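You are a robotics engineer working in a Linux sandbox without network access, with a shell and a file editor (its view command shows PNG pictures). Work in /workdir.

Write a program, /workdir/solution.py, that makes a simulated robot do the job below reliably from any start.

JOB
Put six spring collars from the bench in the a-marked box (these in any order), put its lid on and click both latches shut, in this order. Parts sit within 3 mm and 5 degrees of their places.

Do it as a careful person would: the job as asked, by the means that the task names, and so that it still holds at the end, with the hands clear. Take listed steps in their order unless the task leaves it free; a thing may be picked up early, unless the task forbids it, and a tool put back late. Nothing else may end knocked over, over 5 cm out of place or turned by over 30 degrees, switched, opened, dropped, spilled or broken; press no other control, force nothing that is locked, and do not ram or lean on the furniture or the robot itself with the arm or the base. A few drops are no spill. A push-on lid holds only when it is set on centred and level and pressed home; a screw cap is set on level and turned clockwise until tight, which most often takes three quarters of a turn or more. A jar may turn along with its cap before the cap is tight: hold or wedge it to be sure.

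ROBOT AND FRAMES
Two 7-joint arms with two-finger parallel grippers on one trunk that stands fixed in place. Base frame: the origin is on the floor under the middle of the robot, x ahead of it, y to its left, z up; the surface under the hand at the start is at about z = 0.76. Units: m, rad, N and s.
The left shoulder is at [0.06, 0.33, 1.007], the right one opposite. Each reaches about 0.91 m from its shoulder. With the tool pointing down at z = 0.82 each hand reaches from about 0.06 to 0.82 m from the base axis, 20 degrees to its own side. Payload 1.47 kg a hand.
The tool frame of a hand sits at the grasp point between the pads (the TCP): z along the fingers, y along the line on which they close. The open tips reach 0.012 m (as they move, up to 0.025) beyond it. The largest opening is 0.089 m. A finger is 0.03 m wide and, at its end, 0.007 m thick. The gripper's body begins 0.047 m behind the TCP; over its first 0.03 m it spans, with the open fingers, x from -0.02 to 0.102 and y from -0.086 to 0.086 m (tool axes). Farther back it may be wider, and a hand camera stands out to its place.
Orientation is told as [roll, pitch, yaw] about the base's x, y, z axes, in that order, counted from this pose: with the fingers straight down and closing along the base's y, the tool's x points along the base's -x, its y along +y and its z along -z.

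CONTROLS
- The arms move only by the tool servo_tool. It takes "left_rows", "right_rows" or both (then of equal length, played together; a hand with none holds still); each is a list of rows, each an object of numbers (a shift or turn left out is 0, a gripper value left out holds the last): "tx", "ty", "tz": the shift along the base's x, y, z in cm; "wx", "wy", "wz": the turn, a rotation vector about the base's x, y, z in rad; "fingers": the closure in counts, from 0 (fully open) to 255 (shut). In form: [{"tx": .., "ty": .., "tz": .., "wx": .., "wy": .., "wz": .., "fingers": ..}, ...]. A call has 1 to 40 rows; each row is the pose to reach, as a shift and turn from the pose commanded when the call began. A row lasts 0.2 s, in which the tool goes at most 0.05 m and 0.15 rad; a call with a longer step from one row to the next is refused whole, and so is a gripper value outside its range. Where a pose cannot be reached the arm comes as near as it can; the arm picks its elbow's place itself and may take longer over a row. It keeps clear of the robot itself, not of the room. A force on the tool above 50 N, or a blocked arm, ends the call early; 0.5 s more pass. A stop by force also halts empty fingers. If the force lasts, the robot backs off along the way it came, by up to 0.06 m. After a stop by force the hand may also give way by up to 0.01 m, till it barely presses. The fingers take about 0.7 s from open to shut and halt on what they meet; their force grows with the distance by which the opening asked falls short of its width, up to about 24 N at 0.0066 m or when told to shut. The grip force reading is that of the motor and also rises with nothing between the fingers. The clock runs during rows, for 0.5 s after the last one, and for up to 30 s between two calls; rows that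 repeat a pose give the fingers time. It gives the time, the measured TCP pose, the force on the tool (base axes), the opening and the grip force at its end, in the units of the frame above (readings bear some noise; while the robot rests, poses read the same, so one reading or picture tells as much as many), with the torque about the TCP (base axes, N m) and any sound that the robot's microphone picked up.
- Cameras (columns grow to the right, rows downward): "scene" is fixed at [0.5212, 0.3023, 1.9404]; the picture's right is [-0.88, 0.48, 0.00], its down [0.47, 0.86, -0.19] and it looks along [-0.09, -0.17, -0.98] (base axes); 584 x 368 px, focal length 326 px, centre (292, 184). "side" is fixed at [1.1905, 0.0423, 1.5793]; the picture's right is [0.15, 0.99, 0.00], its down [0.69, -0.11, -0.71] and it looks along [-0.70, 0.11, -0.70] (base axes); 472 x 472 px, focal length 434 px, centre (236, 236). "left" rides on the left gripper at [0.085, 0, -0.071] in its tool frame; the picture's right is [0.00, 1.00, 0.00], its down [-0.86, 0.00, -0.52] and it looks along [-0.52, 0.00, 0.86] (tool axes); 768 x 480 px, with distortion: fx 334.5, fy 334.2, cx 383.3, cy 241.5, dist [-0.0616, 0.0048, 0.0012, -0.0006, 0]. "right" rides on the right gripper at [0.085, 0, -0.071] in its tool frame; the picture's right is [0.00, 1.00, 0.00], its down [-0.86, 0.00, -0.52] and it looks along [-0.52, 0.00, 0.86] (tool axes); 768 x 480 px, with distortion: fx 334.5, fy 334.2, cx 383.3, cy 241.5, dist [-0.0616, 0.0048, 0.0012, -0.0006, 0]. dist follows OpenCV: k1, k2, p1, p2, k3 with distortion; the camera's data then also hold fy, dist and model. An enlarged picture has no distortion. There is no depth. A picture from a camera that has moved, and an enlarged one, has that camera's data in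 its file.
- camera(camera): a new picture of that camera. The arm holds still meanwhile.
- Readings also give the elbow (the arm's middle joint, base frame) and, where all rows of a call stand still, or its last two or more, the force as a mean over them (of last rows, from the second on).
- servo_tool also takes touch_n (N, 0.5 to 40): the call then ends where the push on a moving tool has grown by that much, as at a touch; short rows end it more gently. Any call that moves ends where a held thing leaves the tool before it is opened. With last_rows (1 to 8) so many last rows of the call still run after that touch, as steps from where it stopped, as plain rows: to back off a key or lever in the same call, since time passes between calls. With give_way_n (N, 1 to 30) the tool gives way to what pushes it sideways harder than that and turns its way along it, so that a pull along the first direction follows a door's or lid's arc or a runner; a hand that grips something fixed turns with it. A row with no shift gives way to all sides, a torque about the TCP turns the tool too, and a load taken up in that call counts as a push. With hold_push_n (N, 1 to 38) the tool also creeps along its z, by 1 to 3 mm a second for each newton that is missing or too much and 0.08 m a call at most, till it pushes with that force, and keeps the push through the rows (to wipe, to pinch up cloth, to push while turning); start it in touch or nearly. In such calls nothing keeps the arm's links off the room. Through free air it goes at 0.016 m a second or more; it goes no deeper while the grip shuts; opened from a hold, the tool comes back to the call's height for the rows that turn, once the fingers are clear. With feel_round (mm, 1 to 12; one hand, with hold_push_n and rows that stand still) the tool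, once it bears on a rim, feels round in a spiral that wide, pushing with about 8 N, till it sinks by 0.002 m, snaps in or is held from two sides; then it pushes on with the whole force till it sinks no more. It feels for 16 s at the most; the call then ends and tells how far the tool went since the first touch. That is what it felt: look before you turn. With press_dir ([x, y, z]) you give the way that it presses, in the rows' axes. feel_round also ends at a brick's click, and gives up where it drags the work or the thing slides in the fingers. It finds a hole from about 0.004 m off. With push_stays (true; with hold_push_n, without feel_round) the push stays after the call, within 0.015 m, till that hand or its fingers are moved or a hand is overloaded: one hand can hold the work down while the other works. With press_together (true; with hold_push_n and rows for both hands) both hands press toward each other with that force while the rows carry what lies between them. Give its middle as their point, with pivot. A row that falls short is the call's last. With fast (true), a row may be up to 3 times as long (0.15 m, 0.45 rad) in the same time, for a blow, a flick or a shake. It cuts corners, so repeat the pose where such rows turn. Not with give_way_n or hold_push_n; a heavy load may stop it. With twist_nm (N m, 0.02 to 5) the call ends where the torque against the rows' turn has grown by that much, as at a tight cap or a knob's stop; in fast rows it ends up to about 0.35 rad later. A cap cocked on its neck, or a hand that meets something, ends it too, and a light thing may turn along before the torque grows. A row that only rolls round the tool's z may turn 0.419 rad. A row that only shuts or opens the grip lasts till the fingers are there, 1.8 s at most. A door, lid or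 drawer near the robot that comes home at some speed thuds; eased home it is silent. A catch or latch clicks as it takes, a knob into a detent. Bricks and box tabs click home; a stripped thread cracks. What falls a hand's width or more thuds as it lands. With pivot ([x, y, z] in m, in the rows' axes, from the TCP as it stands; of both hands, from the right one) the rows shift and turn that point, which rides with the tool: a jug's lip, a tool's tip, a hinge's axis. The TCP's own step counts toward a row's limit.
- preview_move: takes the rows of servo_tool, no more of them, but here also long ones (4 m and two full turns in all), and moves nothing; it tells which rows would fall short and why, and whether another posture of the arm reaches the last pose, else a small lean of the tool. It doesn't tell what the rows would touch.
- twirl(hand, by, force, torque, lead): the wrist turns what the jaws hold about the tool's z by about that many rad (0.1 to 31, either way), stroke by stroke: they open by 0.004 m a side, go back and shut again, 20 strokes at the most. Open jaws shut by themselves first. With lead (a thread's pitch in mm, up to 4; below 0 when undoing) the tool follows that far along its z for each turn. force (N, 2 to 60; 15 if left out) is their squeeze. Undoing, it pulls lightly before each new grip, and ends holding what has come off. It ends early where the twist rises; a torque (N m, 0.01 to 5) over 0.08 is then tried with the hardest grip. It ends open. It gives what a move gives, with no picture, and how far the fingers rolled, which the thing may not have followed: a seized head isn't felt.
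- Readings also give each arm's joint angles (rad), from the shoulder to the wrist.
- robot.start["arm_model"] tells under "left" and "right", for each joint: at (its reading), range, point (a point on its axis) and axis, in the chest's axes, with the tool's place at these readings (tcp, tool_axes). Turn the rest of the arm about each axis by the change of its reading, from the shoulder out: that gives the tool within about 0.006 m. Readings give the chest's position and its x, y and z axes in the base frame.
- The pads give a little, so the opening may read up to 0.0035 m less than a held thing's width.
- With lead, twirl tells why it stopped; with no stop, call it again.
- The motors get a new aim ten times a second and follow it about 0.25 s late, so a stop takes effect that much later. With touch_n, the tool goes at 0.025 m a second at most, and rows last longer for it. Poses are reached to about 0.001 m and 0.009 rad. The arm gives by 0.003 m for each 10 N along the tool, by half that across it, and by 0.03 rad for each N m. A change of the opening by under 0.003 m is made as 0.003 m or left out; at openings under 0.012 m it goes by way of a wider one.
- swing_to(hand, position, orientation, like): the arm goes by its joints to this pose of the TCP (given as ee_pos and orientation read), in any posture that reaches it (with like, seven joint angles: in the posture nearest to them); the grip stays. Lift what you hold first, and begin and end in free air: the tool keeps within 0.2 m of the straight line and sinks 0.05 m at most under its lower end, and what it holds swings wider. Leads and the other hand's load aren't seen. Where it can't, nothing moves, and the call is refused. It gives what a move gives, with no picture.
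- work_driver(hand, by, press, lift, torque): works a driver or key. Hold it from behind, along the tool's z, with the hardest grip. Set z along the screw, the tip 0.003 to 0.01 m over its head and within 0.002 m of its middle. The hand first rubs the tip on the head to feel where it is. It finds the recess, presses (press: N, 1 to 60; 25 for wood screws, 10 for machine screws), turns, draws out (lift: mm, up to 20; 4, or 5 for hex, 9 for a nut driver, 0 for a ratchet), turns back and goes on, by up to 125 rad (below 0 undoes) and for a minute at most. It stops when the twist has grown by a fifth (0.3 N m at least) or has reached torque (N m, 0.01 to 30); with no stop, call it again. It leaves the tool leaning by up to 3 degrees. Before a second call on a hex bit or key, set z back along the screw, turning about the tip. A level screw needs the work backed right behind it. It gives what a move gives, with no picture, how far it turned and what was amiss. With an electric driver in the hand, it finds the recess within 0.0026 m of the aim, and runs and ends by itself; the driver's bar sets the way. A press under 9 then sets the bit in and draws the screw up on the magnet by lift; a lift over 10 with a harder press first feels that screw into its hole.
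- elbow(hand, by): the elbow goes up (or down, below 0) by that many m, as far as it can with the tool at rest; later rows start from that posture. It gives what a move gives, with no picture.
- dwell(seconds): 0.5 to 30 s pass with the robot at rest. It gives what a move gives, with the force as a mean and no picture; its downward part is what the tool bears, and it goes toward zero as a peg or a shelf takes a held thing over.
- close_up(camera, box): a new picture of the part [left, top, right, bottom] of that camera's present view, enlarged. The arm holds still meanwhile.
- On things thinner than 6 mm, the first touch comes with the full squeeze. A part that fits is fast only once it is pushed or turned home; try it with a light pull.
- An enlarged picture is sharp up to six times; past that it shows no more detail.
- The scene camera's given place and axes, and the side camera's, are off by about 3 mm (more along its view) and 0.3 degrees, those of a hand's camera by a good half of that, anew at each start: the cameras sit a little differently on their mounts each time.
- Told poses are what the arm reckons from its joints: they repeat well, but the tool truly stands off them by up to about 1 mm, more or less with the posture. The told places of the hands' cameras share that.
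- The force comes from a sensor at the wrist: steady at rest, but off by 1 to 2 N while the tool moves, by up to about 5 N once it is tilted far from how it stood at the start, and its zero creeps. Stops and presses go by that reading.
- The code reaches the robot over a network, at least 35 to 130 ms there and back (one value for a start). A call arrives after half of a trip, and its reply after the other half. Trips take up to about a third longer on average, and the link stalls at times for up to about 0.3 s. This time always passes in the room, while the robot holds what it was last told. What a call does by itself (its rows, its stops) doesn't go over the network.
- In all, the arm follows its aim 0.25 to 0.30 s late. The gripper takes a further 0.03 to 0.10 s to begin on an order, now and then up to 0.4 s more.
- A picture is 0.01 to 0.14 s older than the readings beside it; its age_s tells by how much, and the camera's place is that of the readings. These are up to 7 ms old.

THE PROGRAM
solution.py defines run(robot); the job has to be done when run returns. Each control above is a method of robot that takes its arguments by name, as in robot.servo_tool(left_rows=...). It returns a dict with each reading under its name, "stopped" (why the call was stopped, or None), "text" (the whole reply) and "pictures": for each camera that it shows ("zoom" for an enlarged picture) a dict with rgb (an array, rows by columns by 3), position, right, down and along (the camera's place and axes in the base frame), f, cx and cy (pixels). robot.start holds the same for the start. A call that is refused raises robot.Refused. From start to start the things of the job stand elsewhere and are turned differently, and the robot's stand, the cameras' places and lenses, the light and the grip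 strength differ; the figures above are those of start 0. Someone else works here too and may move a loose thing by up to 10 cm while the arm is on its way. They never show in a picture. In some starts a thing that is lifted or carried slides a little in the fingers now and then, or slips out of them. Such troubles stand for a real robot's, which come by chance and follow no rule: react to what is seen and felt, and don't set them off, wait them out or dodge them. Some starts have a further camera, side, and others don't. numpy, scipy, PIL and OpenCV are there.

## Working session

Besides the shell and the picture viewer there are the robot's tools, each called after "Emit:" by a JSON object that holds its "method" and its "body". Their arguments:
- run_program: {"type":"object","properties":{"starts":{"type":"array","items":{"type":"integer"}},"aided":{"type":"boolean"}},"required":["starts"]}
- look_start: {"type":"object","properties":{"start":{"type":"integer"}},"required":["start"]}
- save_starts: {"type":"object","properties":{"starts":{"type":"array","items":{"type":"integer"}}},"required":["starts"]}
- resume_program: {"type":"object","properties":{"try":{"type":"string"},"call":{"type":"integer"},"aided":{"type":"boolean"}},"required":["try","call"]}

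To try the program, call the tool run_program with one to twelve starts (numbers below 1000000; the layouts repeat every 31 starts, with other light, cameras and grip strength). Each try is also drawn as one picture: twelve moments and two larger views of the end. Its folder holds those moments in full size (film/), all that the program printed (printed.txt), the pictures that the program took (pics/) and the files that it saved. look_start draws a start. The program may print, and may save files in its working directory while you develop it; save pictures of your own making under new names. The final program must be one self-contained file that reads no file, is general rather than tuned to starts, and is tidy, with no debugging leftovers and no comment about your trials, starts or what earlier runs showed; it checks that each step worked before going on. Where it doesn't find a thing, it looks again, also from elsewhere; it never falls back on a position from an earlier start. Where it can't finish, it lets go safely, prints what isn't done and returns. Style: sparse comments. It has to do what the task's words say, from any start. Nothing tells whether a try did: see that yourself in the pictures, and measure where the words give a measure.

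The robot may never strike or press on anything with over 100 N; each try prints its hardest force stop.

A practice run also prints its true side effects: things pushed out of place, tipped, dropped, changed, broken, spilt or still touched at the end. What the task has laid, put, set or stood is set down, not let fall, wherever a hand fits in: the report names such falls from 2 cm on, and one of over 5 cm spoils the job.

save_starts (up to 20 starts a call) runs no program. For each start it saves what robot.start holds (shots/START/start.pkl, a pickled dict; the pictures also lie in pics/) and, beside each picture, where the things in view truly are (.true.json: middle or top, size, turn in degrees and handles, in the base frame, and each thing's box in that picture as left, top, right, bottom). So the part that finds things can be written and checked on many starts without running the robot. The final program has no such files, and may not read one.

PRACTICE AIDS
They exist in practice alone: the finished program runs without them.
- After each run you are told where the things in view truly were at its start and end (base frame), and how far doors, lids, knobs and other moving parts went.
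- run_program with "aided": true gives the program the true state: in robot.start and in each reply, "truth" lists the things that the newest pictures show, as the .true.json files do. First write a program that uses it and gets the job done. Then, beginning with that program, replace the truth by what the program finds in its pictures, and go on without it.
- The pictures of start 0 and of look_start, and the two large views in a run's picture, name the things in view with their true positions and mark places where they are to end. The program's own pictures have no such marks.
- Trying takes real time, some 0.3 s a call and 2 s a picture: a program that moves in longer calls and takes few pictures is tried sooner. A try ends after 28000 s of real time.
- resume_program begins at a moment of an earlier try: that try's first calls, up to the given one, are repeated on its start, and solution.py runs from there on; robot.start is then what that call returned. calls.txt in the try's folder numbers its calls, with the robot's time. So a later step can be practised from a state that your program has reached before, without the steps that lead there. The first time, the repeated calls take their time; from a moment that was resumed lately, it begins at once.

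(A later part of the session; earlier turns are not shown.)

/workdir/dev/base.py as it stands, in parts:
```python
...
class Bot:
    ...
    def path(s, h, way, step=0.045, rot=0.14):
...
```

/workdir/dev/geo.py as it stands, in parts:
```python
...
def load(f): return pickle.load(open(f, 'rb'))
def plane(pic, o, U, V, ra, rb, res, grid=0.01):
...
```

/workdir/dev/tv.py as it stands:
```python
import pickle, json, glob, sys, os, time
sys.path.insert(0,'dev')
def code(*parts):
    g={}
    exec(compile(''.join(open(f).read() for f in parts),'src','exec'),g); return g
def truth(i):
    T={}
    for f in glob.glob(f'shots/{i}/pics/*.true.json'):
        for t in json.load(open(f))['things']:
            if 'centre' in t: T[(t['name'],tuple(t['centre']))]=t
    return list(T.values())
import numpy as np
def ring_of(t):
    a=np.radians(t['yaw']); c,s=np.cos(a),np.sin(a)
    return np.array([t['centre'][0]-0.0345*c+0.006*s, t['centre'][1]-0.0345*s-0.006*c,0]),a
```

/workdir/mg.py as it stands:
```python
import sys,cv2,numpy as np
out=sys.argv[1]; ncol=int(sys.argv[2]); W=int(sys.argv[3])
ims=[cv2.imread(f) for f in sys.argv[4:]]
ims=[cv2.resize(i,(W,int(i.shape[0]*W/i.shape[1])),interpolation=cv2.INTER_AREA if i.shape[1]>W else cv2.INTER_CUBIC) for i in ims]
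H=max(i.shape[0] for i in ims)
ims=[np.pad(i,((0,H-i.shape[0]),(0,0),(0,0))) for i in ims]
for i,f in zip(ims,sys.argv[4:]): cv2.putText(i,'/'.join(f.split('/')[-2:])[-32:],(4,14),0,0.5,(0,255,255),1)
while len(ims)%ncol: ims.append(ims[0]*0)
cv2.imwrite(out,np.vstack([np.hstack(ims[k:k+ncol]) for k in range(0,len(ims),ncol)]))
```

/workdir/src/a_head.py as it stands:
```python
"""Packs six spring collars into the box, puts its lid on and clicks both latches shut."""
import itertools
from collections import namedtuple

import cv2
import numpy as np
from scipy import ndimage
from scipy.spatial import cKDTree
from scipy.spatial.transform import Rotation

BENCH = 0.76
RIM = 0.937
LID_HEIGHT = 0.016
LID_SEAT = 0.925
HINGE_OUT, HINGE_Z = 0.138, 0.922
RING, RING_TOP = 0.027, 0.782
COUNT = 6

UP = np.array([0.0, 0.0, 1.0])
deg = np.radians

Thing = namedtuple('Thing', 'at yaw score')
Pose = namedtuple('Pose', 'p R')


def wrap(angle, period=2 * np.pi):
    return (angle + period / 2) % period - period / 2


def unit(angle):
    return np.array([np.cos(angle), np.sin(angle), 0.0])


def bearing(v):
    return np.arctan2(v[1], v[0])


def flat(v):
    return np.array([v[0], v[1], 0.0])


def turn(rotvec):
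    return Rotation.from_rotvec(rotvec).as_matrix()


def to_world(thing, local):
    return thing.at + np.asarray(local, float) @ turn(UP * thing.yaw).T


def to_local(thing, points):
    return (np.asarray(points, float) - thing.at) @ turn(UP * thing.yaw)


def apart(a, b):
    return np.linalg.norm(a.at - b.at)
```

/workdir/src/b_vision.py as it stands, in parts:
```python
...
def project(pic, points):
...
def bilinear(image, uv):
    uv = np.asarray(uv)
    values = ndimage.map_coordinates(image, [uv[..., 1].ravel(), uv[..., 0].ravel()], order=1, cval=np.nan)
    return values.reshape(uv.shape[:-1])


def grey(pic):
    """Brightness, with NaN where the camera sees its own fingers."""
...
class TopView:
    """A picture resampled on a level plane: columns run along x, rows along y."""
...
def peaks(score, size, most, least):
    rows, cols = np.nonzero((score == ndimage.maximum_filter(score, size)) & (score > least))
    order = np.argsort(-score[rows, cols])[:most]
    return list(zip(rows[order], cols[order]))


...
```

View /tmp/m1.png

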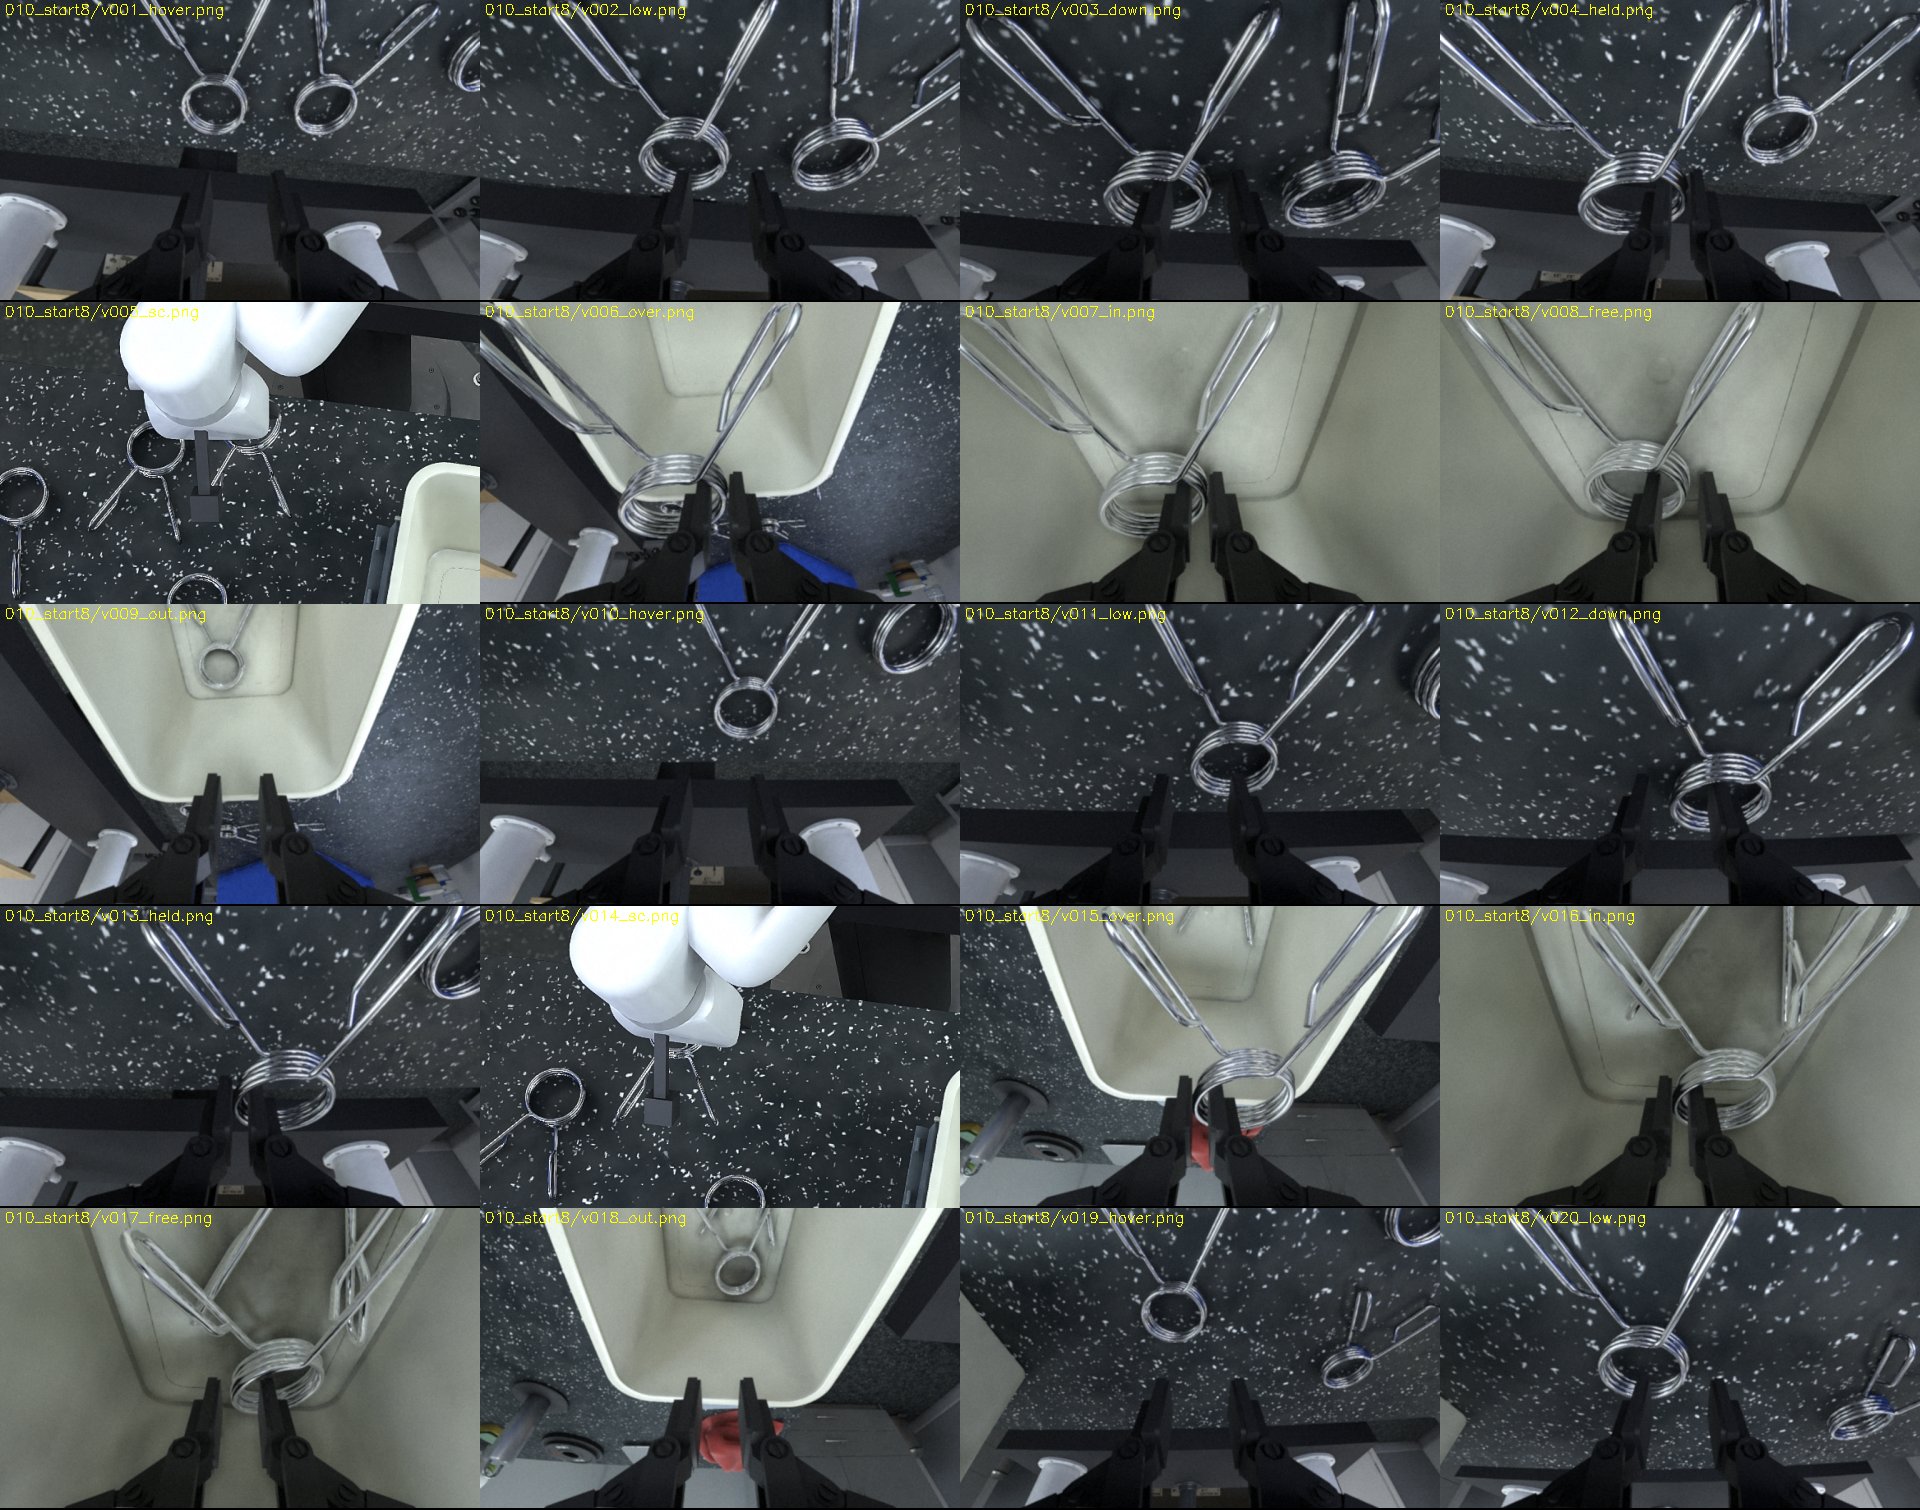

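```bash
cd /workdir && ls runs/006_start8/*.pkl runs/005_start8/*.pkl runs/004_start8/*.pkl runs/003_start6/*.pkl | tr '\n' ' '; python3 - <<'E'
import sys,glob; sys.path.insert(0,'dev')
from geo import *
for f in sorted(glob.glob('runs/00[3-6]*/v*.pkl')):
    d=load(f); p=d['pic']
    print(f[5:],d['cam'],np.round(p['position'],3),np.round(p['along'],2),p['rgb'].shape[:2])
E
```

```text
runs/003_start6/v001_lid.pkl runs/003_start6/v002_lid.pkl runs/003_start6/v003_lidz.pkl runs/003_start6/v004_lid.pkl runs/003_start6/v005_lid.pkl runs/003_start6/v006_side.pkl runs/003_start6/v007_col.pkl runs/003_start6/v008_col.pkl runs/003_start6/v009_colz.pkl runs/003_start6/v010_hand0.pkl runs/003_start6/v011_hand80.pkl runs/003_start6/v012_hand160.pkl runs/003_start6/v013_hand255.pkl runs/003_start6/v014_shut.pkl runs/003_start6/v015_box.pkl runs/003_start6/v016_latch.pkl runs/003_start6/v017_latch.pkl runs/003_start6/v018_latchz.pkl runs/004_start8/v001_lid.pkl runs/004_start8/v002_down.pkl runs/004_start8/v003_lift.pkl runs/004_start8/v004_side.pkl runs/005_start8/v001_a.pkl runs/005_start8/v002_b.pkl runs/005_start8/v003_c.pkl runs/005_start8/v004_d.pkl runs/005_start8/v005_e.pkl runs/005_start8/v006_f.pkl runs/006_start8/v001_box.pkl runs/006_start8/v002_box.pkl runs/006_start8/v003_down.pkl runs/006_start8/v004_lift.pkl runs/006_start8/v005_over.pkl runs/006_start8/v006_side.pkl runs/006_start8/v007_side.pkl runs/006_start8/v008_side.pkl runs/006_start8/v009_on.pkl runs/006_start8/v010_latchw.pkl runs/006_start8/v011_latch.pkl runs/006_start8/v012_latchw.pkl runs/006_start8/v013_latch.pkl 003_start6/v001_lid.pkl left [0.529 0.549 1.019] [ 0.52 -0.02 -0.85] (480, 768)
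003_start6/v002_lid.pkl left [0.53  0.55  0.901] [ 0.52 -0.02 -0.85] (480, 768)
003_start6/v003_lidz.pkl left [0.529 0.55  0.901] [ 0.52 -0.02 -0.85] (480, 768)
003_start6/v004_lid.pkl left [0.531 0.561 1.02 ] [ 0.51 -0.09 -0.86] (480, 768)
003_start6/v005_lid.pkl left [0.531 0.561 1.02 ] [ 0.51 -0.09 -0.86] (480, 768)
003_start6/v006_side.pkl side [ 0.696 -0.347  1.75 ] [-0.22  0.34 -0.91] (472, 472)
003_start6/v007_col.pkl right [ 0.637 -0.128  1.033] [ 0.52  0.   -0.86] (480, 768)
003_start6/v008_col.pkl right [ 0.644 -0.116  1.   ] [ 0.52  0.   -0.85] (480, 768)
003_start6/v009_colz.pkl right [ 0.644 -0.116  1.   ] [ 0.52  0.   -0.85] (480, 768)
003_start6/v010_hand0.pkl side [ 0.696 -0.347  1.75 ] [-0.22  0.34 -0.91] (472, 472)
003_start6/v011_hand80.pkl side [ 0.696 -0.347  1.75 ] [-0.22  0.34 -0.91] (472, 472)
003_start6/v012_hand160.pkl side [ 0.696 -0.347  1.75 ] [-0.22  0.34 -0.91] (472, 472)
003_start6/v013_hand255.pkl side [ 0.696 -0.347  1.75 ] [-0.22  0.34 -0.91] (472, 472)
003_start6/v014_shut.pkl right [ 0.644 -0.116  1.   ] [ 0.52  0.   -0.85] (480, 768)
003_start6/v015_box.pkl right [ 0.637 -0.105  1.01 ] [ 0.52  0.04 -0.85] (480, 768)
003_start6/v016_latch.pkl right [ 0.571 -0.074  1.05 ] [ 0.32  0.41 -0.85] (480, 768)
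003_start6/v017_latch.pkl right [ 0.57  -0.075  1.048] [ 0.32  0.41 -0.85] (480, 768)
003_start6/v018_latchz.pkl right [ 0.57  -0.075  1.048] [ 0.32  0.41 -0.85] (480, 768)
004_start8/v001_lid.pkl left [0.559 0.571 1.   ] [-0.52 -0.05 -0.85] (480, 768)
004_start8/v002_down.pkl left [0.559 0.571 0.866] [-0.52 -0.06 -0.86] (480, 768)
004_start8/v003_lift.pkl left [0.559 0.571 0.896] [-0.52 -0.06 -0.86] (480, 768)
004_start8/v004_side.pkl side [0.651 0.986 1.603] [-0.18 -0.69 -0.7 ] (472, 472)
005_start8/v001_a.pkl left [0.449 0.259 1.164] [ 0.   -0.96 -0.28] (480, 768)
005_start8/v002_b.pkl left [0.449 0.259 1.164] [ 0.   -0.96 -0.28] (480, 768)
005_start8/v003_c.pkl left [0.449 0.259 1.164] [ 0.   -0.96 -0.28] (480, 768)
005_start8/v004_d.pkl left [0.449 0.259 1.164] [ 0.   -0.96 -0.28] (480, 768)
005_start8/v005_e.pkl left [0.449 0.259 1.164] [ 0.   -0.96 -0.28] (480, 768)
005_start8/v006_f.pkl left [0.449 0.259 1.164] [ 0.   -0.96 -0.28] (480, 768)
006_start8/v001_box.pkl left [0.519 0.315 1.189] [-0.01 -0.52 -0.85] (480, 768)
006_start8/v002_box.pkl left [0.518 0.314 1.09 ] [-0.01 -0.52 -0.86] (480, 768)
006_start8/v003_down.pkl left [0.559 0.573 0.863] [-0.51 -0.06 -0.86] (480, 768)
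006_start8/v004_lift.pkl left [0.557 0.572 0.899] [-0.51 -0.06 -0.86] (480, 768)
006_start8/v005_over.pkl left [0.519 0.365 1.07 ] [-0.01 -0.52 -0.85] (480, 768)
006_start8/v006_side.pkl right [ 0.512 -0.064  0.921] [0.01 1.   0.02] (480, 768)
006_start8/v007_side.pkl right [ 0.512 -0.065  0.921] [0.01 1.   0.02] (480, 768)
006_start8/v008_side.pkl right [ 0.512 -0.065  0.921] [0.01 1.   0.02] (480, 768)
006_start8/v009_on.pkl left [0.518 0.365 1.123] [-0.   -0.52 -0.85] (480, 768)
006_start8/v010_latchw.pkl right [ 0.512 -0.065  0.921] [0.01 1.   0.02] (480, 768)
006_start8/v011_latch.pkl right [ 0.512 -0.065  0.921] [0.01 1.   0.02] (480, 768)
006_start8/v012_latchw.pkl right [0.301 0.142 1.042] [ 0.52 -0.01 -0.86] (480, 768)
006_start8/v013_latch.pkl right [0.301 0.142 1.042] [ 0.52 -0.01 -0.86] (480, 768)
```

```bash
cd /workdir && python3 mg.py /tmp/m1.png 3 600 runs/003_start6/v001_lid.png runs/003_start6/v004_lid.png runs/006_start8/v002_box.png runs/006_start8/v004_lift.png runs/006_start8/v009_on.png runs/006_start8/v013_latch.png
```

```text
(no output)
```

View /tmp/m1.png

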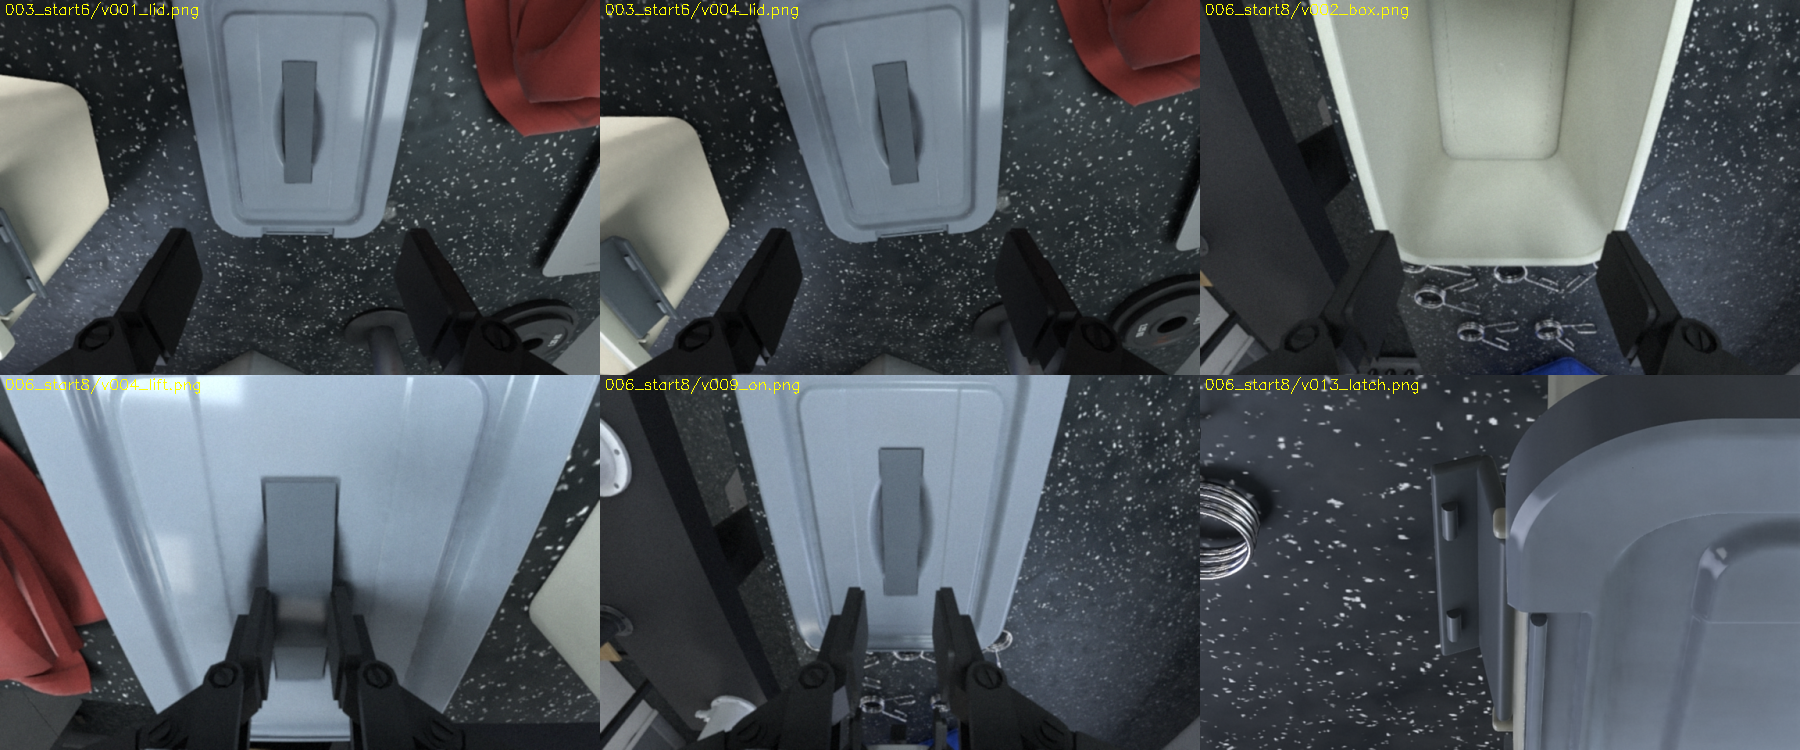

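```bash
cd /workdir && cat > src/c_outline.py <<'E'


# ---------------------------------------------------------------- box and lid

class Shape:
    """A rounded oblong outline; from outside, an edge shows `skirt` lower than its top."""

    def __init__(self, half, radius, top, skirt, notch=0.0):
        self.half, self.radius, self.top, self.skirt = np.array(half), radius, top, skirt
        a = np.linspace(0, 2 * np.pi, 144, endpoint=False)
        rough = np.stack([np.cos(a), np.sin(a), 0 * a], 1) * [*half, 0]
        rough /= abs(rough[:, :2] / half).max(1, keepdims=True)
        core = np.clip(rough, [*(radius - self.half), 0], [*(self.half - radius), 0])
        normals = (rough - core) / np.linalg.norm(rough - core, axis=1, keepdims=True)
        points = core + radius * normals
        keep = abs(points[:, 1]) >= notch
        self.points, self.normals = points[keep], normals[keep]

    def outside(self, local):
        """Signed distance from the outline, seen from above."""
        q = abs(local[..., :2]) - self.half + self.radius
        return np.linalg.norm(np.maximum(q, 0), axis=-1) + np.minimum(q.max(-1), 0) - self.radius


BOX = Shape((0.135, 0.097), 0.033, RIM - 0.001, 0.002)
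LID = Shape((0.139, 0.1015), 0.037, BENCH + LID_HEIGHT - 0.001, 0.014, notch=0.05)
LID_ON_BOX = Shape(LID.half, LID.radius, LID_SEAT + LID_HEIGHT - 0.001, LID.skirt, notch=0.05)


def edge_offsets(pic, points, normals, span, step):
    """Where brightness falls along each normal, and by what share; NaN where it can't be seen."""
    offsets = step * np.arange(-round(span / step) - 2, round(span / step) + 3)
    lines = (points[:, None, None] + normals[:, None, None] * offsets[:, None, None]
             + np.cross(UP, normals)[:, None, None] * np.linspace(-0.003, 0.003, 5)[:, None])
    profile = np.median(bilinear(grey(pic), project(pic, lines)), axis=2)
    seen = np.isfinite(profile).all(1)
    profile = ndimage.gaussian_filter1d(np.nan_to_num(profile), 0.7, axis=1)
    fall = profile[:, :-2] - profile[:, 2:]
    best = 1 + (fall * (1 - 0.5 * (offsets[1:-1] / span) ** 2))[:, 1:-1].argmax(1)
    rows = np.arange(len(best))
    before, peak, after = (fall[rows, best + k] for k in (-1, 0, 1))
    fine = np.clip(0.5 * (after - before) / np.maximum(2 * peak - before - after, 1e-3), -0.5, 0.5)
    return np.where(seen, offsets[best + 1] + step * fine, np.nan), peak / (profile[rows, best + 1] + 10)


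def robust_solve(matrix, values, scale):
    solution = np.zeros(matrix.shape[1])
    for width in (8, 4, 2, 1, 1, 1):
        weight = 1 / (1 + ((values - matrix @ solution) / (width * scale)) ** 2) ** 2
        normal = matrix.T @ (matrix * weight[:, None]) + 0.02 * np.eye(len(solution))
        solution = np.linalg.solve(normal, matrix.T @ (values * weight))
    return solution


def fit_outline(pic, shape, guess, span=0.012):
    """Fits the outline near a guess; the score is the share of it that lies on an edge."""
    pixel = np.linalg.norm(guess.at + UP * shape.top - pic['position']) / pic['f']
    step = max(0.0005, 0.7 * pixel)
    at, yaw, grown = guess.at, guess.yaw, 0.0
    for reach in (span, span / 2, 0.003, 0.003):
        spin = turn(UP * yaw).T
        normals = shape.normals @ spin
        arms = shape.points @ spin + grown * normals
        facing = ((pic['position'] - at - arms) * normals).sum(1) > 0
        points = at + arms + np.outer(shape.top - shape.skirt * facing, UP)
        offset, fall = edge_offsets(pic, points, normals, max(reach, 3 * step), step)
        seen = np.isfinite(offset)
        edge = seen & (fall > 0.05)
        if edge.sum() < 25:
            return Thing(at, yaw, 0.0)
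        matrix = np.column_stack([normals[:, :2], 10 * np.cross(arms, normals)[:, 2], np.full(len(arms), 0.2)])[edge]
        change = robust_solve(matrix, offset[edge], max(step, reach / 6))
        at, yaw = at + flat(change), yaw + 10 * change[2]
        grown = np.clip(grown + 0.2 * change[3], -step - 0.001, step + 0.001)
    agree = abs(offset[edge] - matrix[:, :3] @ change[:3]) < 0.0005 + step
    pinned = np.linalg.eigvalsh(matrix[agree, :2].T @ matrix[agree, :2])[0]
    return Thing(at, wrap(yaw, np.pi), min(1.0, pinned / 8) * agree.sum() / max(seen.sum(), 0.45 * len(seen)))


def find_outline(pic, shape, centre, half):
    """The best match for the outline within a region, or None."""
    res = 0.004
    view = TopView(pic, centre, np.asarray(half) + 0.16, shape.top, res)
    if view.seen.mean() < 0.03:
        return None
    level = np.log(cv2.medianBlur(np.nan_to_num(view.image).astype(np.float32), 3) + 20)
    slopes = [np.nan_to_num(np.where(ndimage.binary_erosion(view.seen, iterations=2), g, 0))
              for g in np.gradient(level)[::-1]]
    gain = 1 / (np.hypot(*slopes) + 0.08)
    slopes = [cv2.GaussianBlur((g * gain).astype(np.float32), (0, 0), 1.2) for g in slopes]
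    yaws, n, scores = deg(np.arange(0, 180, 4)), int(0.17 / res), []
    for yaw in yaws:
        spin = turn(UP * yaw).T
        cols, rows = np.round(shape.points @ spin / res).astype(int).T[:2] + n
        scores.append(0)
        for slope, part in zip(slopes, (shape.normals @ spin).T):
            kernel = np.zeros((2 * n + 1, 2 * n + 1), np.float32)
            np.add.at(kernel, (rows, cols), -part / len(part))
            scores[-1] += cv2.filter2D(slope, -1, kernel, borderType=cv2.BORDER_CONSTANT)
    scores = np.array(scores)
    fits = [fit_outline(pic, shape, Thing(flat(view.points[row, col]), yaws[scores[:, row, col].argmax()], 0))
            for row, col in peaks(scores.max(0), 5, 6, 0.04)]
    return max(fits, key=lambda fit: fit.score, default=None)
E
cat > dev/t_out.py <<'E'
from tv import *
globals().update(code('src/a_head.py','src/b_vision.py','src/c_outline.py'))
np.set_printoptions(precision=2,suppress=True,linewidth=200)
for cam in sys.argv[1:]:
  for name,shape in (('A-marked box',BOX),('A-marked box lid',LID)):
    good=[];bad=[];err=[];t0=time.time()
    for i in range(40):
        s=pickle.load(open(f'shots/{i}/start.pkl','rb'))
        if cam not in s['pictures']: continue
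        t=[t for t in truth(i) if t['name']==name][0]
        f=find_outline(s['pictures'][cam],shape,[.6,.2],[.35,.55])
        if f is None: bad.append((i,None)); continue
        e=(f.at[:2]-t['centre'][:2])*1e3; a=np.degrees(wrap(f.yaw-np.radians(t['yaw']),np.pi))
        if np.hypot(*e)<25 and abs(a)<8: good.append(f.score); err.append([*e,a])
        else: bad.append((i,round(f.score,2),e.round().tolist(),round(a)))
    err=np.array(err)
    print(cam,name,'t',round((time.time()-t0)/40,2),'good',np.sort(good)[:10],np.median(good).round(2),'err',err.mean(0),err.std(0),abs(err).max(0))
    print('  bad',[tuple(float(x) if isinstance(x,np.floating) else x for x in b) for b in bad])
E
python3 dev/t_out.py left scene side right
```

```text
left A-marked box t 0.37 good [0.67 0.73 0.74 0.74 0.76 0.78 0.79 0.79 0.79 0.8 ] 0.91 err [0.89 0.23 0.  ] [2.61 1.53 0.22] [7.13 3.33 0.75]
  bad [(17, 0.74, [309.0, 71.0], -80), (21, 0.9, [327.0, 56.0], -75), (24, 0.88, [305.0, 58.0], 56), (25, 0.79, [327.0, 87.0], 36), (36, 0.9, [302.0, 109.0], -67)]
left A-marked box lid t 0.34 good [0.51 0.57 0.57 0.59 0.63 0.65 0.67 0.67 0.69 0.69] 0.77 err [ 2.14  3.9  -0.03] [2.56 2.1  0.41] [8.2  8.33 0.88]
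  bad [(2, 0.37, [137.0, -285.0], -72), (7, 0.48, [234.0, -793.0], -30), (9, 0.39, [38.0, -392.0], -15), (10, 0.62, [133.0, 489.0], 6), (16, 0.32, [350.0, -249.0], -76), (18, 0.32, [122.0, 43.0], 39), (19, 0.5, [314.0, -320.0], 60), (21, 0.42, [21.0, -336.0], -61), (23, 0.36, [183.0, -702.0], -37), (24, 0.11, [257.0, -372.0], 88), (25, 0.38, [247.0, -252.0], -84), (37, 0.38, [192.0, -832.0], -35), (39, 0.09, [-74.0, -262.0], 83)]
scene A-marked box t 0.34 good [0.74 0.79 0.84 0.88 0.9  0.93 0.96 0.97 0.97 0.97] 1.0 err [-0.27 -0.47  0.08] [4.65 4.42 0.26] [14.86 12.03  0.62]
  bad [(26, 0.75, [184.0, -682.0], -61)]
scene A-marked box lid t 0.33 good [0.66 0.75 0.78 0.82 0.91 0.91 0.91 0.92 0.92 0.96] 1.0 err [-0.41  0.15  0.01] [4.74 5.24 0.38] [13.33 13.13  1.  ]
  bad [(10, 0.83, [-16.0, 20.0], 0)]
side A-marked box t 0.34 good [0.59 0.72 0.74 0.75 0.8  0.83 0.85 0.91 0.92 0.92] 0.97 err [-0.6  -0.34  0.01] [3.24 3.47 0.28] [11.65 11.06  0.65]
  bad []
side A-marked box lid t 0.34 good [0.5  0.5  0.51 0.53 0.55 0.55 0.56 0.56 0.59 0.59] 0.75 err [-1.75  1.45 -0.05] [3.5  4.87 0.29] [ 9.22 12.06  0.67]
  bad [(7, 0.42, [43.0, -130.0], 64), (12, 0.46, [-118.0, -116.0], 40), (19, 0.72, [180.0, -985.0], 45), (22, 0.46, [-168.0, -116.0], 19), (27, 0.48, [-236.0, -91.0], -80), (31, 0.45, [-221.0, -220.0], -73), (32, 0.7, [-171.0, -214.0], 56), (35, 0.47, [-106.0, -202.0], 49), (38, 0.52, [18.0, -183.0], 64)]
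right A-marked box t 0.36 good [0.63 0.65 0.65 0.66 0.69 0.75 0.77 0.78 0.78 0.81] 0.83 err [2.06 0.87 0.03] [3.17 5.31 0.28] [ 8.35 12.    0.8 ]
  bad [(1, 0.56, [-50.0, 31.0], 0), (5, 0.51, [-191.0, -725.0], -57), (6, 0.36, [-84.0, -665.0], 54), (11, 0.47, [17.0, -3.0], -69), (12, 0.71, [-54.0, 66.0], 0), (16, 0.36, [-171.0, -379.0], -6), (22, 0.52, [349.0, 20.0], -62), (32, 0.47, [-49.0, -7.0], 90), (33, 0.46, [-128.0, -686.0], 25), (34, 0.85, [-43.0, -20.0], -90), (35, 0.4, [29.0, -591.0], -12), (36, 0.38, [-70.0, -430.0], 48)]
numpy/_core/fromnumeric.py:3860: RuntimeWarning: Mean of empty slice.
  return _methods._mean(a, axis=axis, dtype=dtype,
numpy/_core/_methods.py:144: RuntimeWarning: invalid value encountered in scalar divide
  ret = ret.dtype.type(ret / rcount)
/workdir/dev/t_out.py:17: RuntimeWarning: Mean of empty slice.
  print(cam,name,'t',round((time.time()-t0)/40,2),'good',np.sort(good)[:10],np.median(good).round(2),'err',err.mean(0),err.std(0),abs(err).max(0))
numpy/_core/_methods.py:222: RuntimeWarning: Degrees of freedom <= 0 for slice
  ret = _var(a, axis=axis, dtype=dtype, out=out, ddof=ddof,
numpy/_core/_methods.py:180: RuntimeWarning: invalid value encountered in divide
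  arrmean = um.true_divide(arrmean, div, out=arrmean,
numpy/_core/_methods.py:214: RuntimeWarning: invalid value encountered in scalar divide
  ret = ret.dtype.type(ret / rcount)
Traceback (most recent call last):
  File "/workdir/dev/t_out.py", line 17, in <module>
    print(cam,name,'t',round((time.time()-t0)/40,2),'good',np.sort(good)[:10],np.median(good).round(2),'err',err.mean(0),err.std(0),abs(err).max(0))
                                                                                                                                    ~~~~~~~~~~~~^^^
ValueError: zero-size array to reduction operation maximum which has no identity
```

```bash
cd /workdir && cat dev/ex3.py | head -30; python3 - <<'E'
import sys,glob; sys.path.insert(0,'dev')
from geo import *
from scipy.spatial.transform import Rotation as Rot
ims=[]
for f in ['a','c','d','f']:
    d=load(glob.glob(f'runs/005_start8/v*_{f}.pkl')[0]); p=d['pic']; s=d['state']
    R=Rot.from_euler('xyz',s['right_orientation']).as_matrix()@np.diag([-1.,1,-1]); P=np.array(s['right_ee_pos'])
    print(f,s['right_finger_gap'],np.round(R.T@p['along'],2))
    U=R[:,1] if abs(R[:,0]@p['along'])>abs(R[:,1]@p['along']) else R[:,0]
    ims.append(plane(p,P,U,-R[:,2],(-.1,.125),(-.04,.2),.00045))
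cv2.imwrite('/tmp/m1.png',np.hstack(ims))
E
```

```text
def run(robot):
    b = Bot(robot); L = 'left'; Rr = 'right'
    P = np.array([0.45, -0.15, 1.05])
    b.go(Rr, P, tool(0.0))
    b.go(L, [0.45, 0.3, 1.15], tool(-np.pi / 2))
    b.go(L, [0.45, 0.17, 1.10], tool(-np.pi / 2, np.radians(105), -np.pi / 2))
    b.grip(Rr, 0.03)
    b.snap(L, 'a')
    b.go(Rr, P, tool(np.pi / 2)); b.snap(L, 'b')
    b.go(Rr, P, tool(-np.pi / 2)); b.snap(L, 'c')
    b.grip(Rr, 0.0); b.snap(L, 'd')
    b.grip(Rr, 0.065); b.snap(L, 'e')
    b.grip(Rr, 0.089); b.snap(L, 'f')
a 0.0301 [0.01 0.96 0.28]
c 0.0301 [ 0.96 -0.    0.28]
d 0.0 [ 0.96 -0.    0.28]
f 0.0888 [ 0.96 -0.    0.28]
```

View /tmp/m1.png

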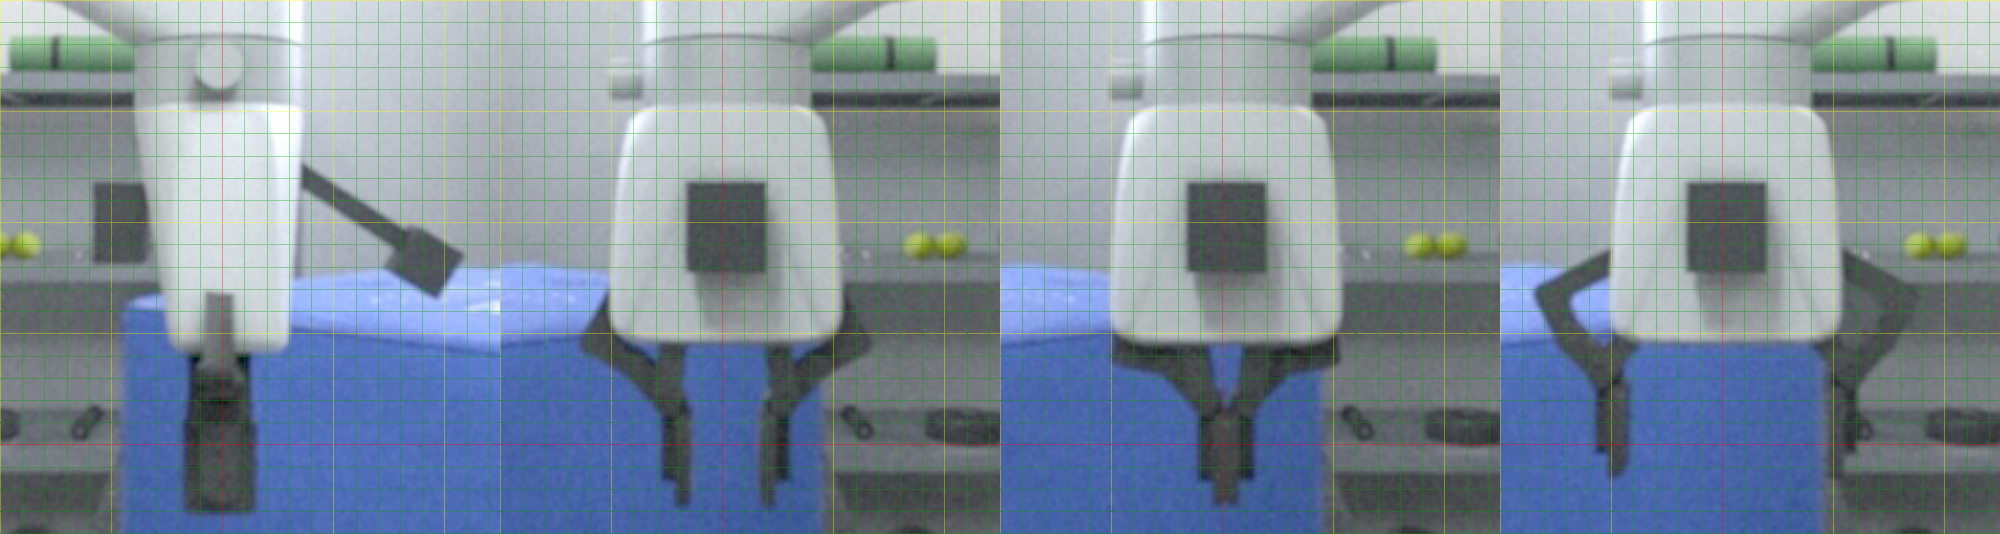

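```bash
cd /workdir && cat > src/d_arm.py <<'E'


# ---------------------------------------------------------------- arms

DOWN = np.diag([-1.0, 1.0, -1.0])
OPEN = 0.0888
CAMERA, CAMERA_TILT = np.array([0.085, 0.0, -0.071]), deg(31)
UPPER_ARM, FOREARM, WRIST_OFFSET, WRIST_BACK = 0.2977, 0.3512, 0.076, 0.247
ROLL_LIMIT = 2.98


class Hitch(Exception):
    """A step went wrong in a way that another look may put right."""


def attitude(heading, lean=0.0, toward=None):
    """Tool axes with the camera's side facing `heading` and the fingers leaning `toward` a bearing."""
    toward = heading if toward is None else toward
    return turn(np.cross(unit(toward), UP) * lean) @ turn(UP * (heading - np.pi)) @ DOWN


def heading_and_lean(R):
    axis = np.cross(-UP, R[:, 2])
    lean = axis / max(np.linalg.norm(axis), 1e-9) * np.arctan2(np.linalg.norm(axis), -R[2, 2])
    return bearing(turn(-lean) @ R[:, 0]), lean


def shifted(pose, by):
    return Pose(pose.p + by, pose.R)


def at_height(pose, z):
    return Pose(flat(pose.p) + z * UP, pose.R)


def between(a, b, step=0.04, long_way=False):
    """Evenly spaced poses from just after a up to b."""
    (heading_a, lean_a), (heading_b, lean_b) = heading_and_lean(a.R), heading_and_lean(b.R)
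    swing = wrap(heading_b - heading_a)
    swing -= long_way * np.copysign(2 * np.pi, swing)
    n = max(np.linalg.norm(b.p - a.p) / step, np.hypot(swing, np.linalg.norm(lean_b - lean_a)) / 0.135, 1)
    return [Pose(a.p + (b.p - a.p) * k, turn(lean_a + (lean_b - lean_a) * k) @ attitude(heading_a + swing * k))
            for k in np.linspace(0, 1, int(np.ceil(n - 1e-6)) + 1)[1:]]


def tip_reach(gap):
    return np.interp(gap, [0, 0.031, 0.045, 0.06, 0.075, OPEN], [0.0242, 0.0246, 0.0233, 0.0212, 0.0172, 0.012])


def hand_pieces(gap, grown=0.0):
    """Point clouds of the hand's convex pieces in tool axes, fingers first."""
    tip, pad = tip_reach(gap), gap / 2
    knuckle = (-0.036 - 0.3 * gap, -0.012, 0.012, 0.01, 0.051 + 0.42 * gap)
    sections = [
        ((tip, -0.015, 0.015, pad, pad + 0.007), (tip - 0.011, -0.015, 0.015, pad, pad + 0.007)),
        ((tip - 0.011, -0.015, 0.015, pad, pad + 0.013), (tip - 0.042, -0.015, 0.015, pad, pad + 0.013)),
        ((tip - 0.042, -0.012, 0.012, pad, pad + 0.013), knuckle),
        (knuckle, (-0.085, -0.012, 0.012, 0.01, 0.05)),
        ((-0.045, -0.026, 0.026, 0, 0.052), (-0.15, -0.038, 0.038, 0, 0.046)),
        ((-0.082, -0.057, -0.03, 0, 0.018), (-0.118, -0.057, -0.03, 0, 0.018)),
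        ((-0.066, 0.075, 0.109, 0, 0.015), (-0.098, 0.075, 0.109, 0, 0.015)),
        ((-0.15, -0.04, 0.04, 0, 0.053), (-0.19, -0.04, 0.04, 0, 0.053))]
    pieces = []
    for near, far in sections:
        cuts = np.linspace(near, far, 2 + int((near[0] - far[0]) / 0.015)) + grown * np.array([0, -1, 1, -1, 1])
        cuts[0, 0] += grown
        cloud = np.array([(x, y, z) for z, x0, x1, y0, y1 in cuts
                          for x in np.linspace(x0, x1, 3) for y in np.linspace(y0, y1, 2 + int((y1 - y0) / 0.02))])
        pieces += [cloud, cloud * [1, -1, 1]]
    return pieces


class Arm:
    def __init__(self, robot, readings, side):
        self.robot, self.readings, self.side = robot, readings, side
        self.sign = 1 if side == 'left' else -1
        self.shoulder = np.add(robot.start['chest position'], robot.start['arm_model'][side]['point'][0])
        self.load = None
        self.clicked = False

    def read(self, name):
        return np.array(self.readings[f'{self.side}_{name}'], float)

    @property
    def pose(self):
        return Pose(self.read('ee_pos'), Rotation.from_euler('xyz', self.read('orientation')).as_matrix() @ DOWN)

    @property
    def gap(self):
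        return float(self.read('finger_gap'))

    def note(self, reply):
        self.readings.update(reply)
        self.clicked |= 'heard: click' in reply['text']
        return reply

    def posture(self, pose):
        """Spare reach, wrist roll and elbow for a pose, with the elbow up."""
        z = pose.R[:, 2]
        flange = ahead = pose.p - WRIST_BACK * z - self.shoulder
        spares = []
        for _ in range(3):
            across = ahead - (ahead @ z) * z
            across = across / np.linalg.norm(across)
            wrist = flange - WRIST_OFFSET * across
            far = np.linalg.norm(wrist)
            spares.append(UPPER_ARM + FOREARM - far)
            rise = np.arcsin(wrist[2] / far) - np.arccos(min(1, (FOREARM**2 + far**2 - UPPER_ARM**2) / (2 * FOREARM * far)))
            ahead = np.cos(rise - deg(12.75)) * unit(bearing(wrist)) + np.sin(rise - deg(12.75)) * UP
        elbow = self.shoulder + wrist - FOREARM * (np.cos(rise) * unit(bearing(wrist)) + np.sin(rise) * UP)
        return min(spares), np.arctan2(across @ pose.R[:, 1], across @ pose.R[:, 0]), elbow

    def spare(self, pose):
        return self.posture(pose)[0]

    def reaches(self, pose, spare=0.006):
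        reach, roll, _ = self.posture(pose)
        return reach > spare and abs(roll) < ROLL_LIMIT

    def pulled_in(self, pose, spare=0.006):
        """The pose, moved toward the shoulder as far as it takes to be in reach."""
        for _ in range(6):
            lack = spare - self.spare(pose)
            if lack <= 0:
                break
            pose = shifted(pose, unit(bearing(self.shoulder - pose.p + WRIST_BACK * pose.R[:, 2])) * (lack + 0.0005))
        return pose

    def roll_allows(self, start, poses, present):
        rolls = np.unwrap([self.posture(pose)[1] for pose in [start, *poses]])
        if present:
            joint = self.sign * self.read('joint angles')[6]
            rolls += joint + wrap(rolls[0] - joint) - rolls[0]
        return abs(rolls[-1]) < ROLL_LIMIT + 0.1 and abs(rolls).max() < max(abs(rolls[0]), ROLL_LIMIT) + 0.2

    def rows(self, poses, gap=None):
        here, rows = self.pose, []
        for pose in poses:
            values = (*(100 * (pose.p - here.p)), *Rotation.from_matrix(pose.R @ here.R.T).as_rotvec())
            rows.append(dict(zip(('tx', 'ty', 'tz', 'wx', 'wy', 'wz'), map(float, values))))
            if gap is not None:
                rows[-1]['fingers'] = int(np.clip(round((OPEN - gap) / 0.00035), 0, 255)) if gap else 255
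        return rows

    def servo(self, rows, **options):
        reply = self.note(self.robot.servo_tool(**{f'{self.side}_rows': rows}, **options))
        if self.load is not None and self.gap < self.load.least_gap:
            name, self.load = self.load.name, None
            raise Slipped(f'the {name} slipped from the fingers')
        return reply

    def previews(self, poses):
        keep = np.unique(np.linspace(0, len(poses) - 1, min(len(poses), 30)).round().astype(int))
        reply = self.robot.preview_move(**{f'{self.side}_rows': self.rows([poses[k] for k in keep])})
        return 'fall short' not in reply['text']

    def follow(self, poses, gap=None, **options):
        """Plays the poses; True if all were reached, False if a touch ended it."""
        while poses:
            here, part = self.pose, []
            for pose in poses:
                steps = between(part[-1] if part else here, pose, 0.046)
                if part and (len(part) + len(steps) > 40 or Rotation.from_matrix(pose.R @ here.R.T).magnitude() > 2.6):
                    break
                part, poses = part + steps, poses[1:]
            reply = self.servo(self.rows(part, gap), **options)
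            if reply['stopped'] and 'touch_n' in options:
                return False
            if reply['stopped'] or np.linalg.norm(self.pose.p - part[-1].p) > 0.012:
                raise Hitch(f'the {self.side} hand was held up on its way')
        return True

    def move(self, pose, step=0.04, **options):
        return self.follow(between(self.pose, pose, step), **options)

    def touch(self, pose, force, step=0.002):
        """Goes toward the pose; True if it met something on the way."""
        return not self.move(pose, step, touch_n=force)

    def grip(self, gap):
        self.servo([{'fingers': self.rows([self.pose], gap)[0]['fingers']}])

    def press(self, force):
        self.servo([{}] * 5, hold_push_n=force)

    def with_fingers(self, pic):
        here = self.pose
        return {**pic, 'fingers': [here.p + piece @ here.R.T for piece in hand_pieces(self.gap, 0.002)[:10]]}

    def picture(self):
        return self.with_fingers(self.note(self.robot.camera(camera=self.side))['pictures'][self.side])


class Slipped(Hitch):
    pass


Load = namedtuple('Load', 'name points least_gap')
E
cat > dev/t_mask.py <<'E'
from tv import *
globals().update(code('src/a_head.py','src/b_vision.py','src/c_outline.py','src/d_arm.py'))
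ims=[]
for f in ['runs/003_start6/v001_lid.pkl','runs/006_start8/v009_on.pkl','runs/010_start8/v007_in.pkl','runs/003_start6/v014_shut.pkl']:
    d=pickle.load(open(f,'rb')); a=Arm.__new__(Arm); a.readings=d['state']; a.side=d['cam']
    pic=a.with_fingers(d['pic']); g=grey(pic); im=(255*(pic['rgb'][:,:,::-1]/255.)**.5).astype(np.uint8).copy()
    m=np.isnan(g).astype(np.uint8); im[cv2.morphologyEx(m,cv2.MORPH_GRADIENT,np.ones((2,2),np.uint8))>0]=(0,0,255); ims.append(im)
cv2.imwrite('/tmp/m1.png',np.vstack([np.hstack(ims[:2]),np.hstack(ims[2:])]))
print(len(np.vstack(hand_pieces(.03))))
E
python3 dev/t_mask.py
```

```text
630
```

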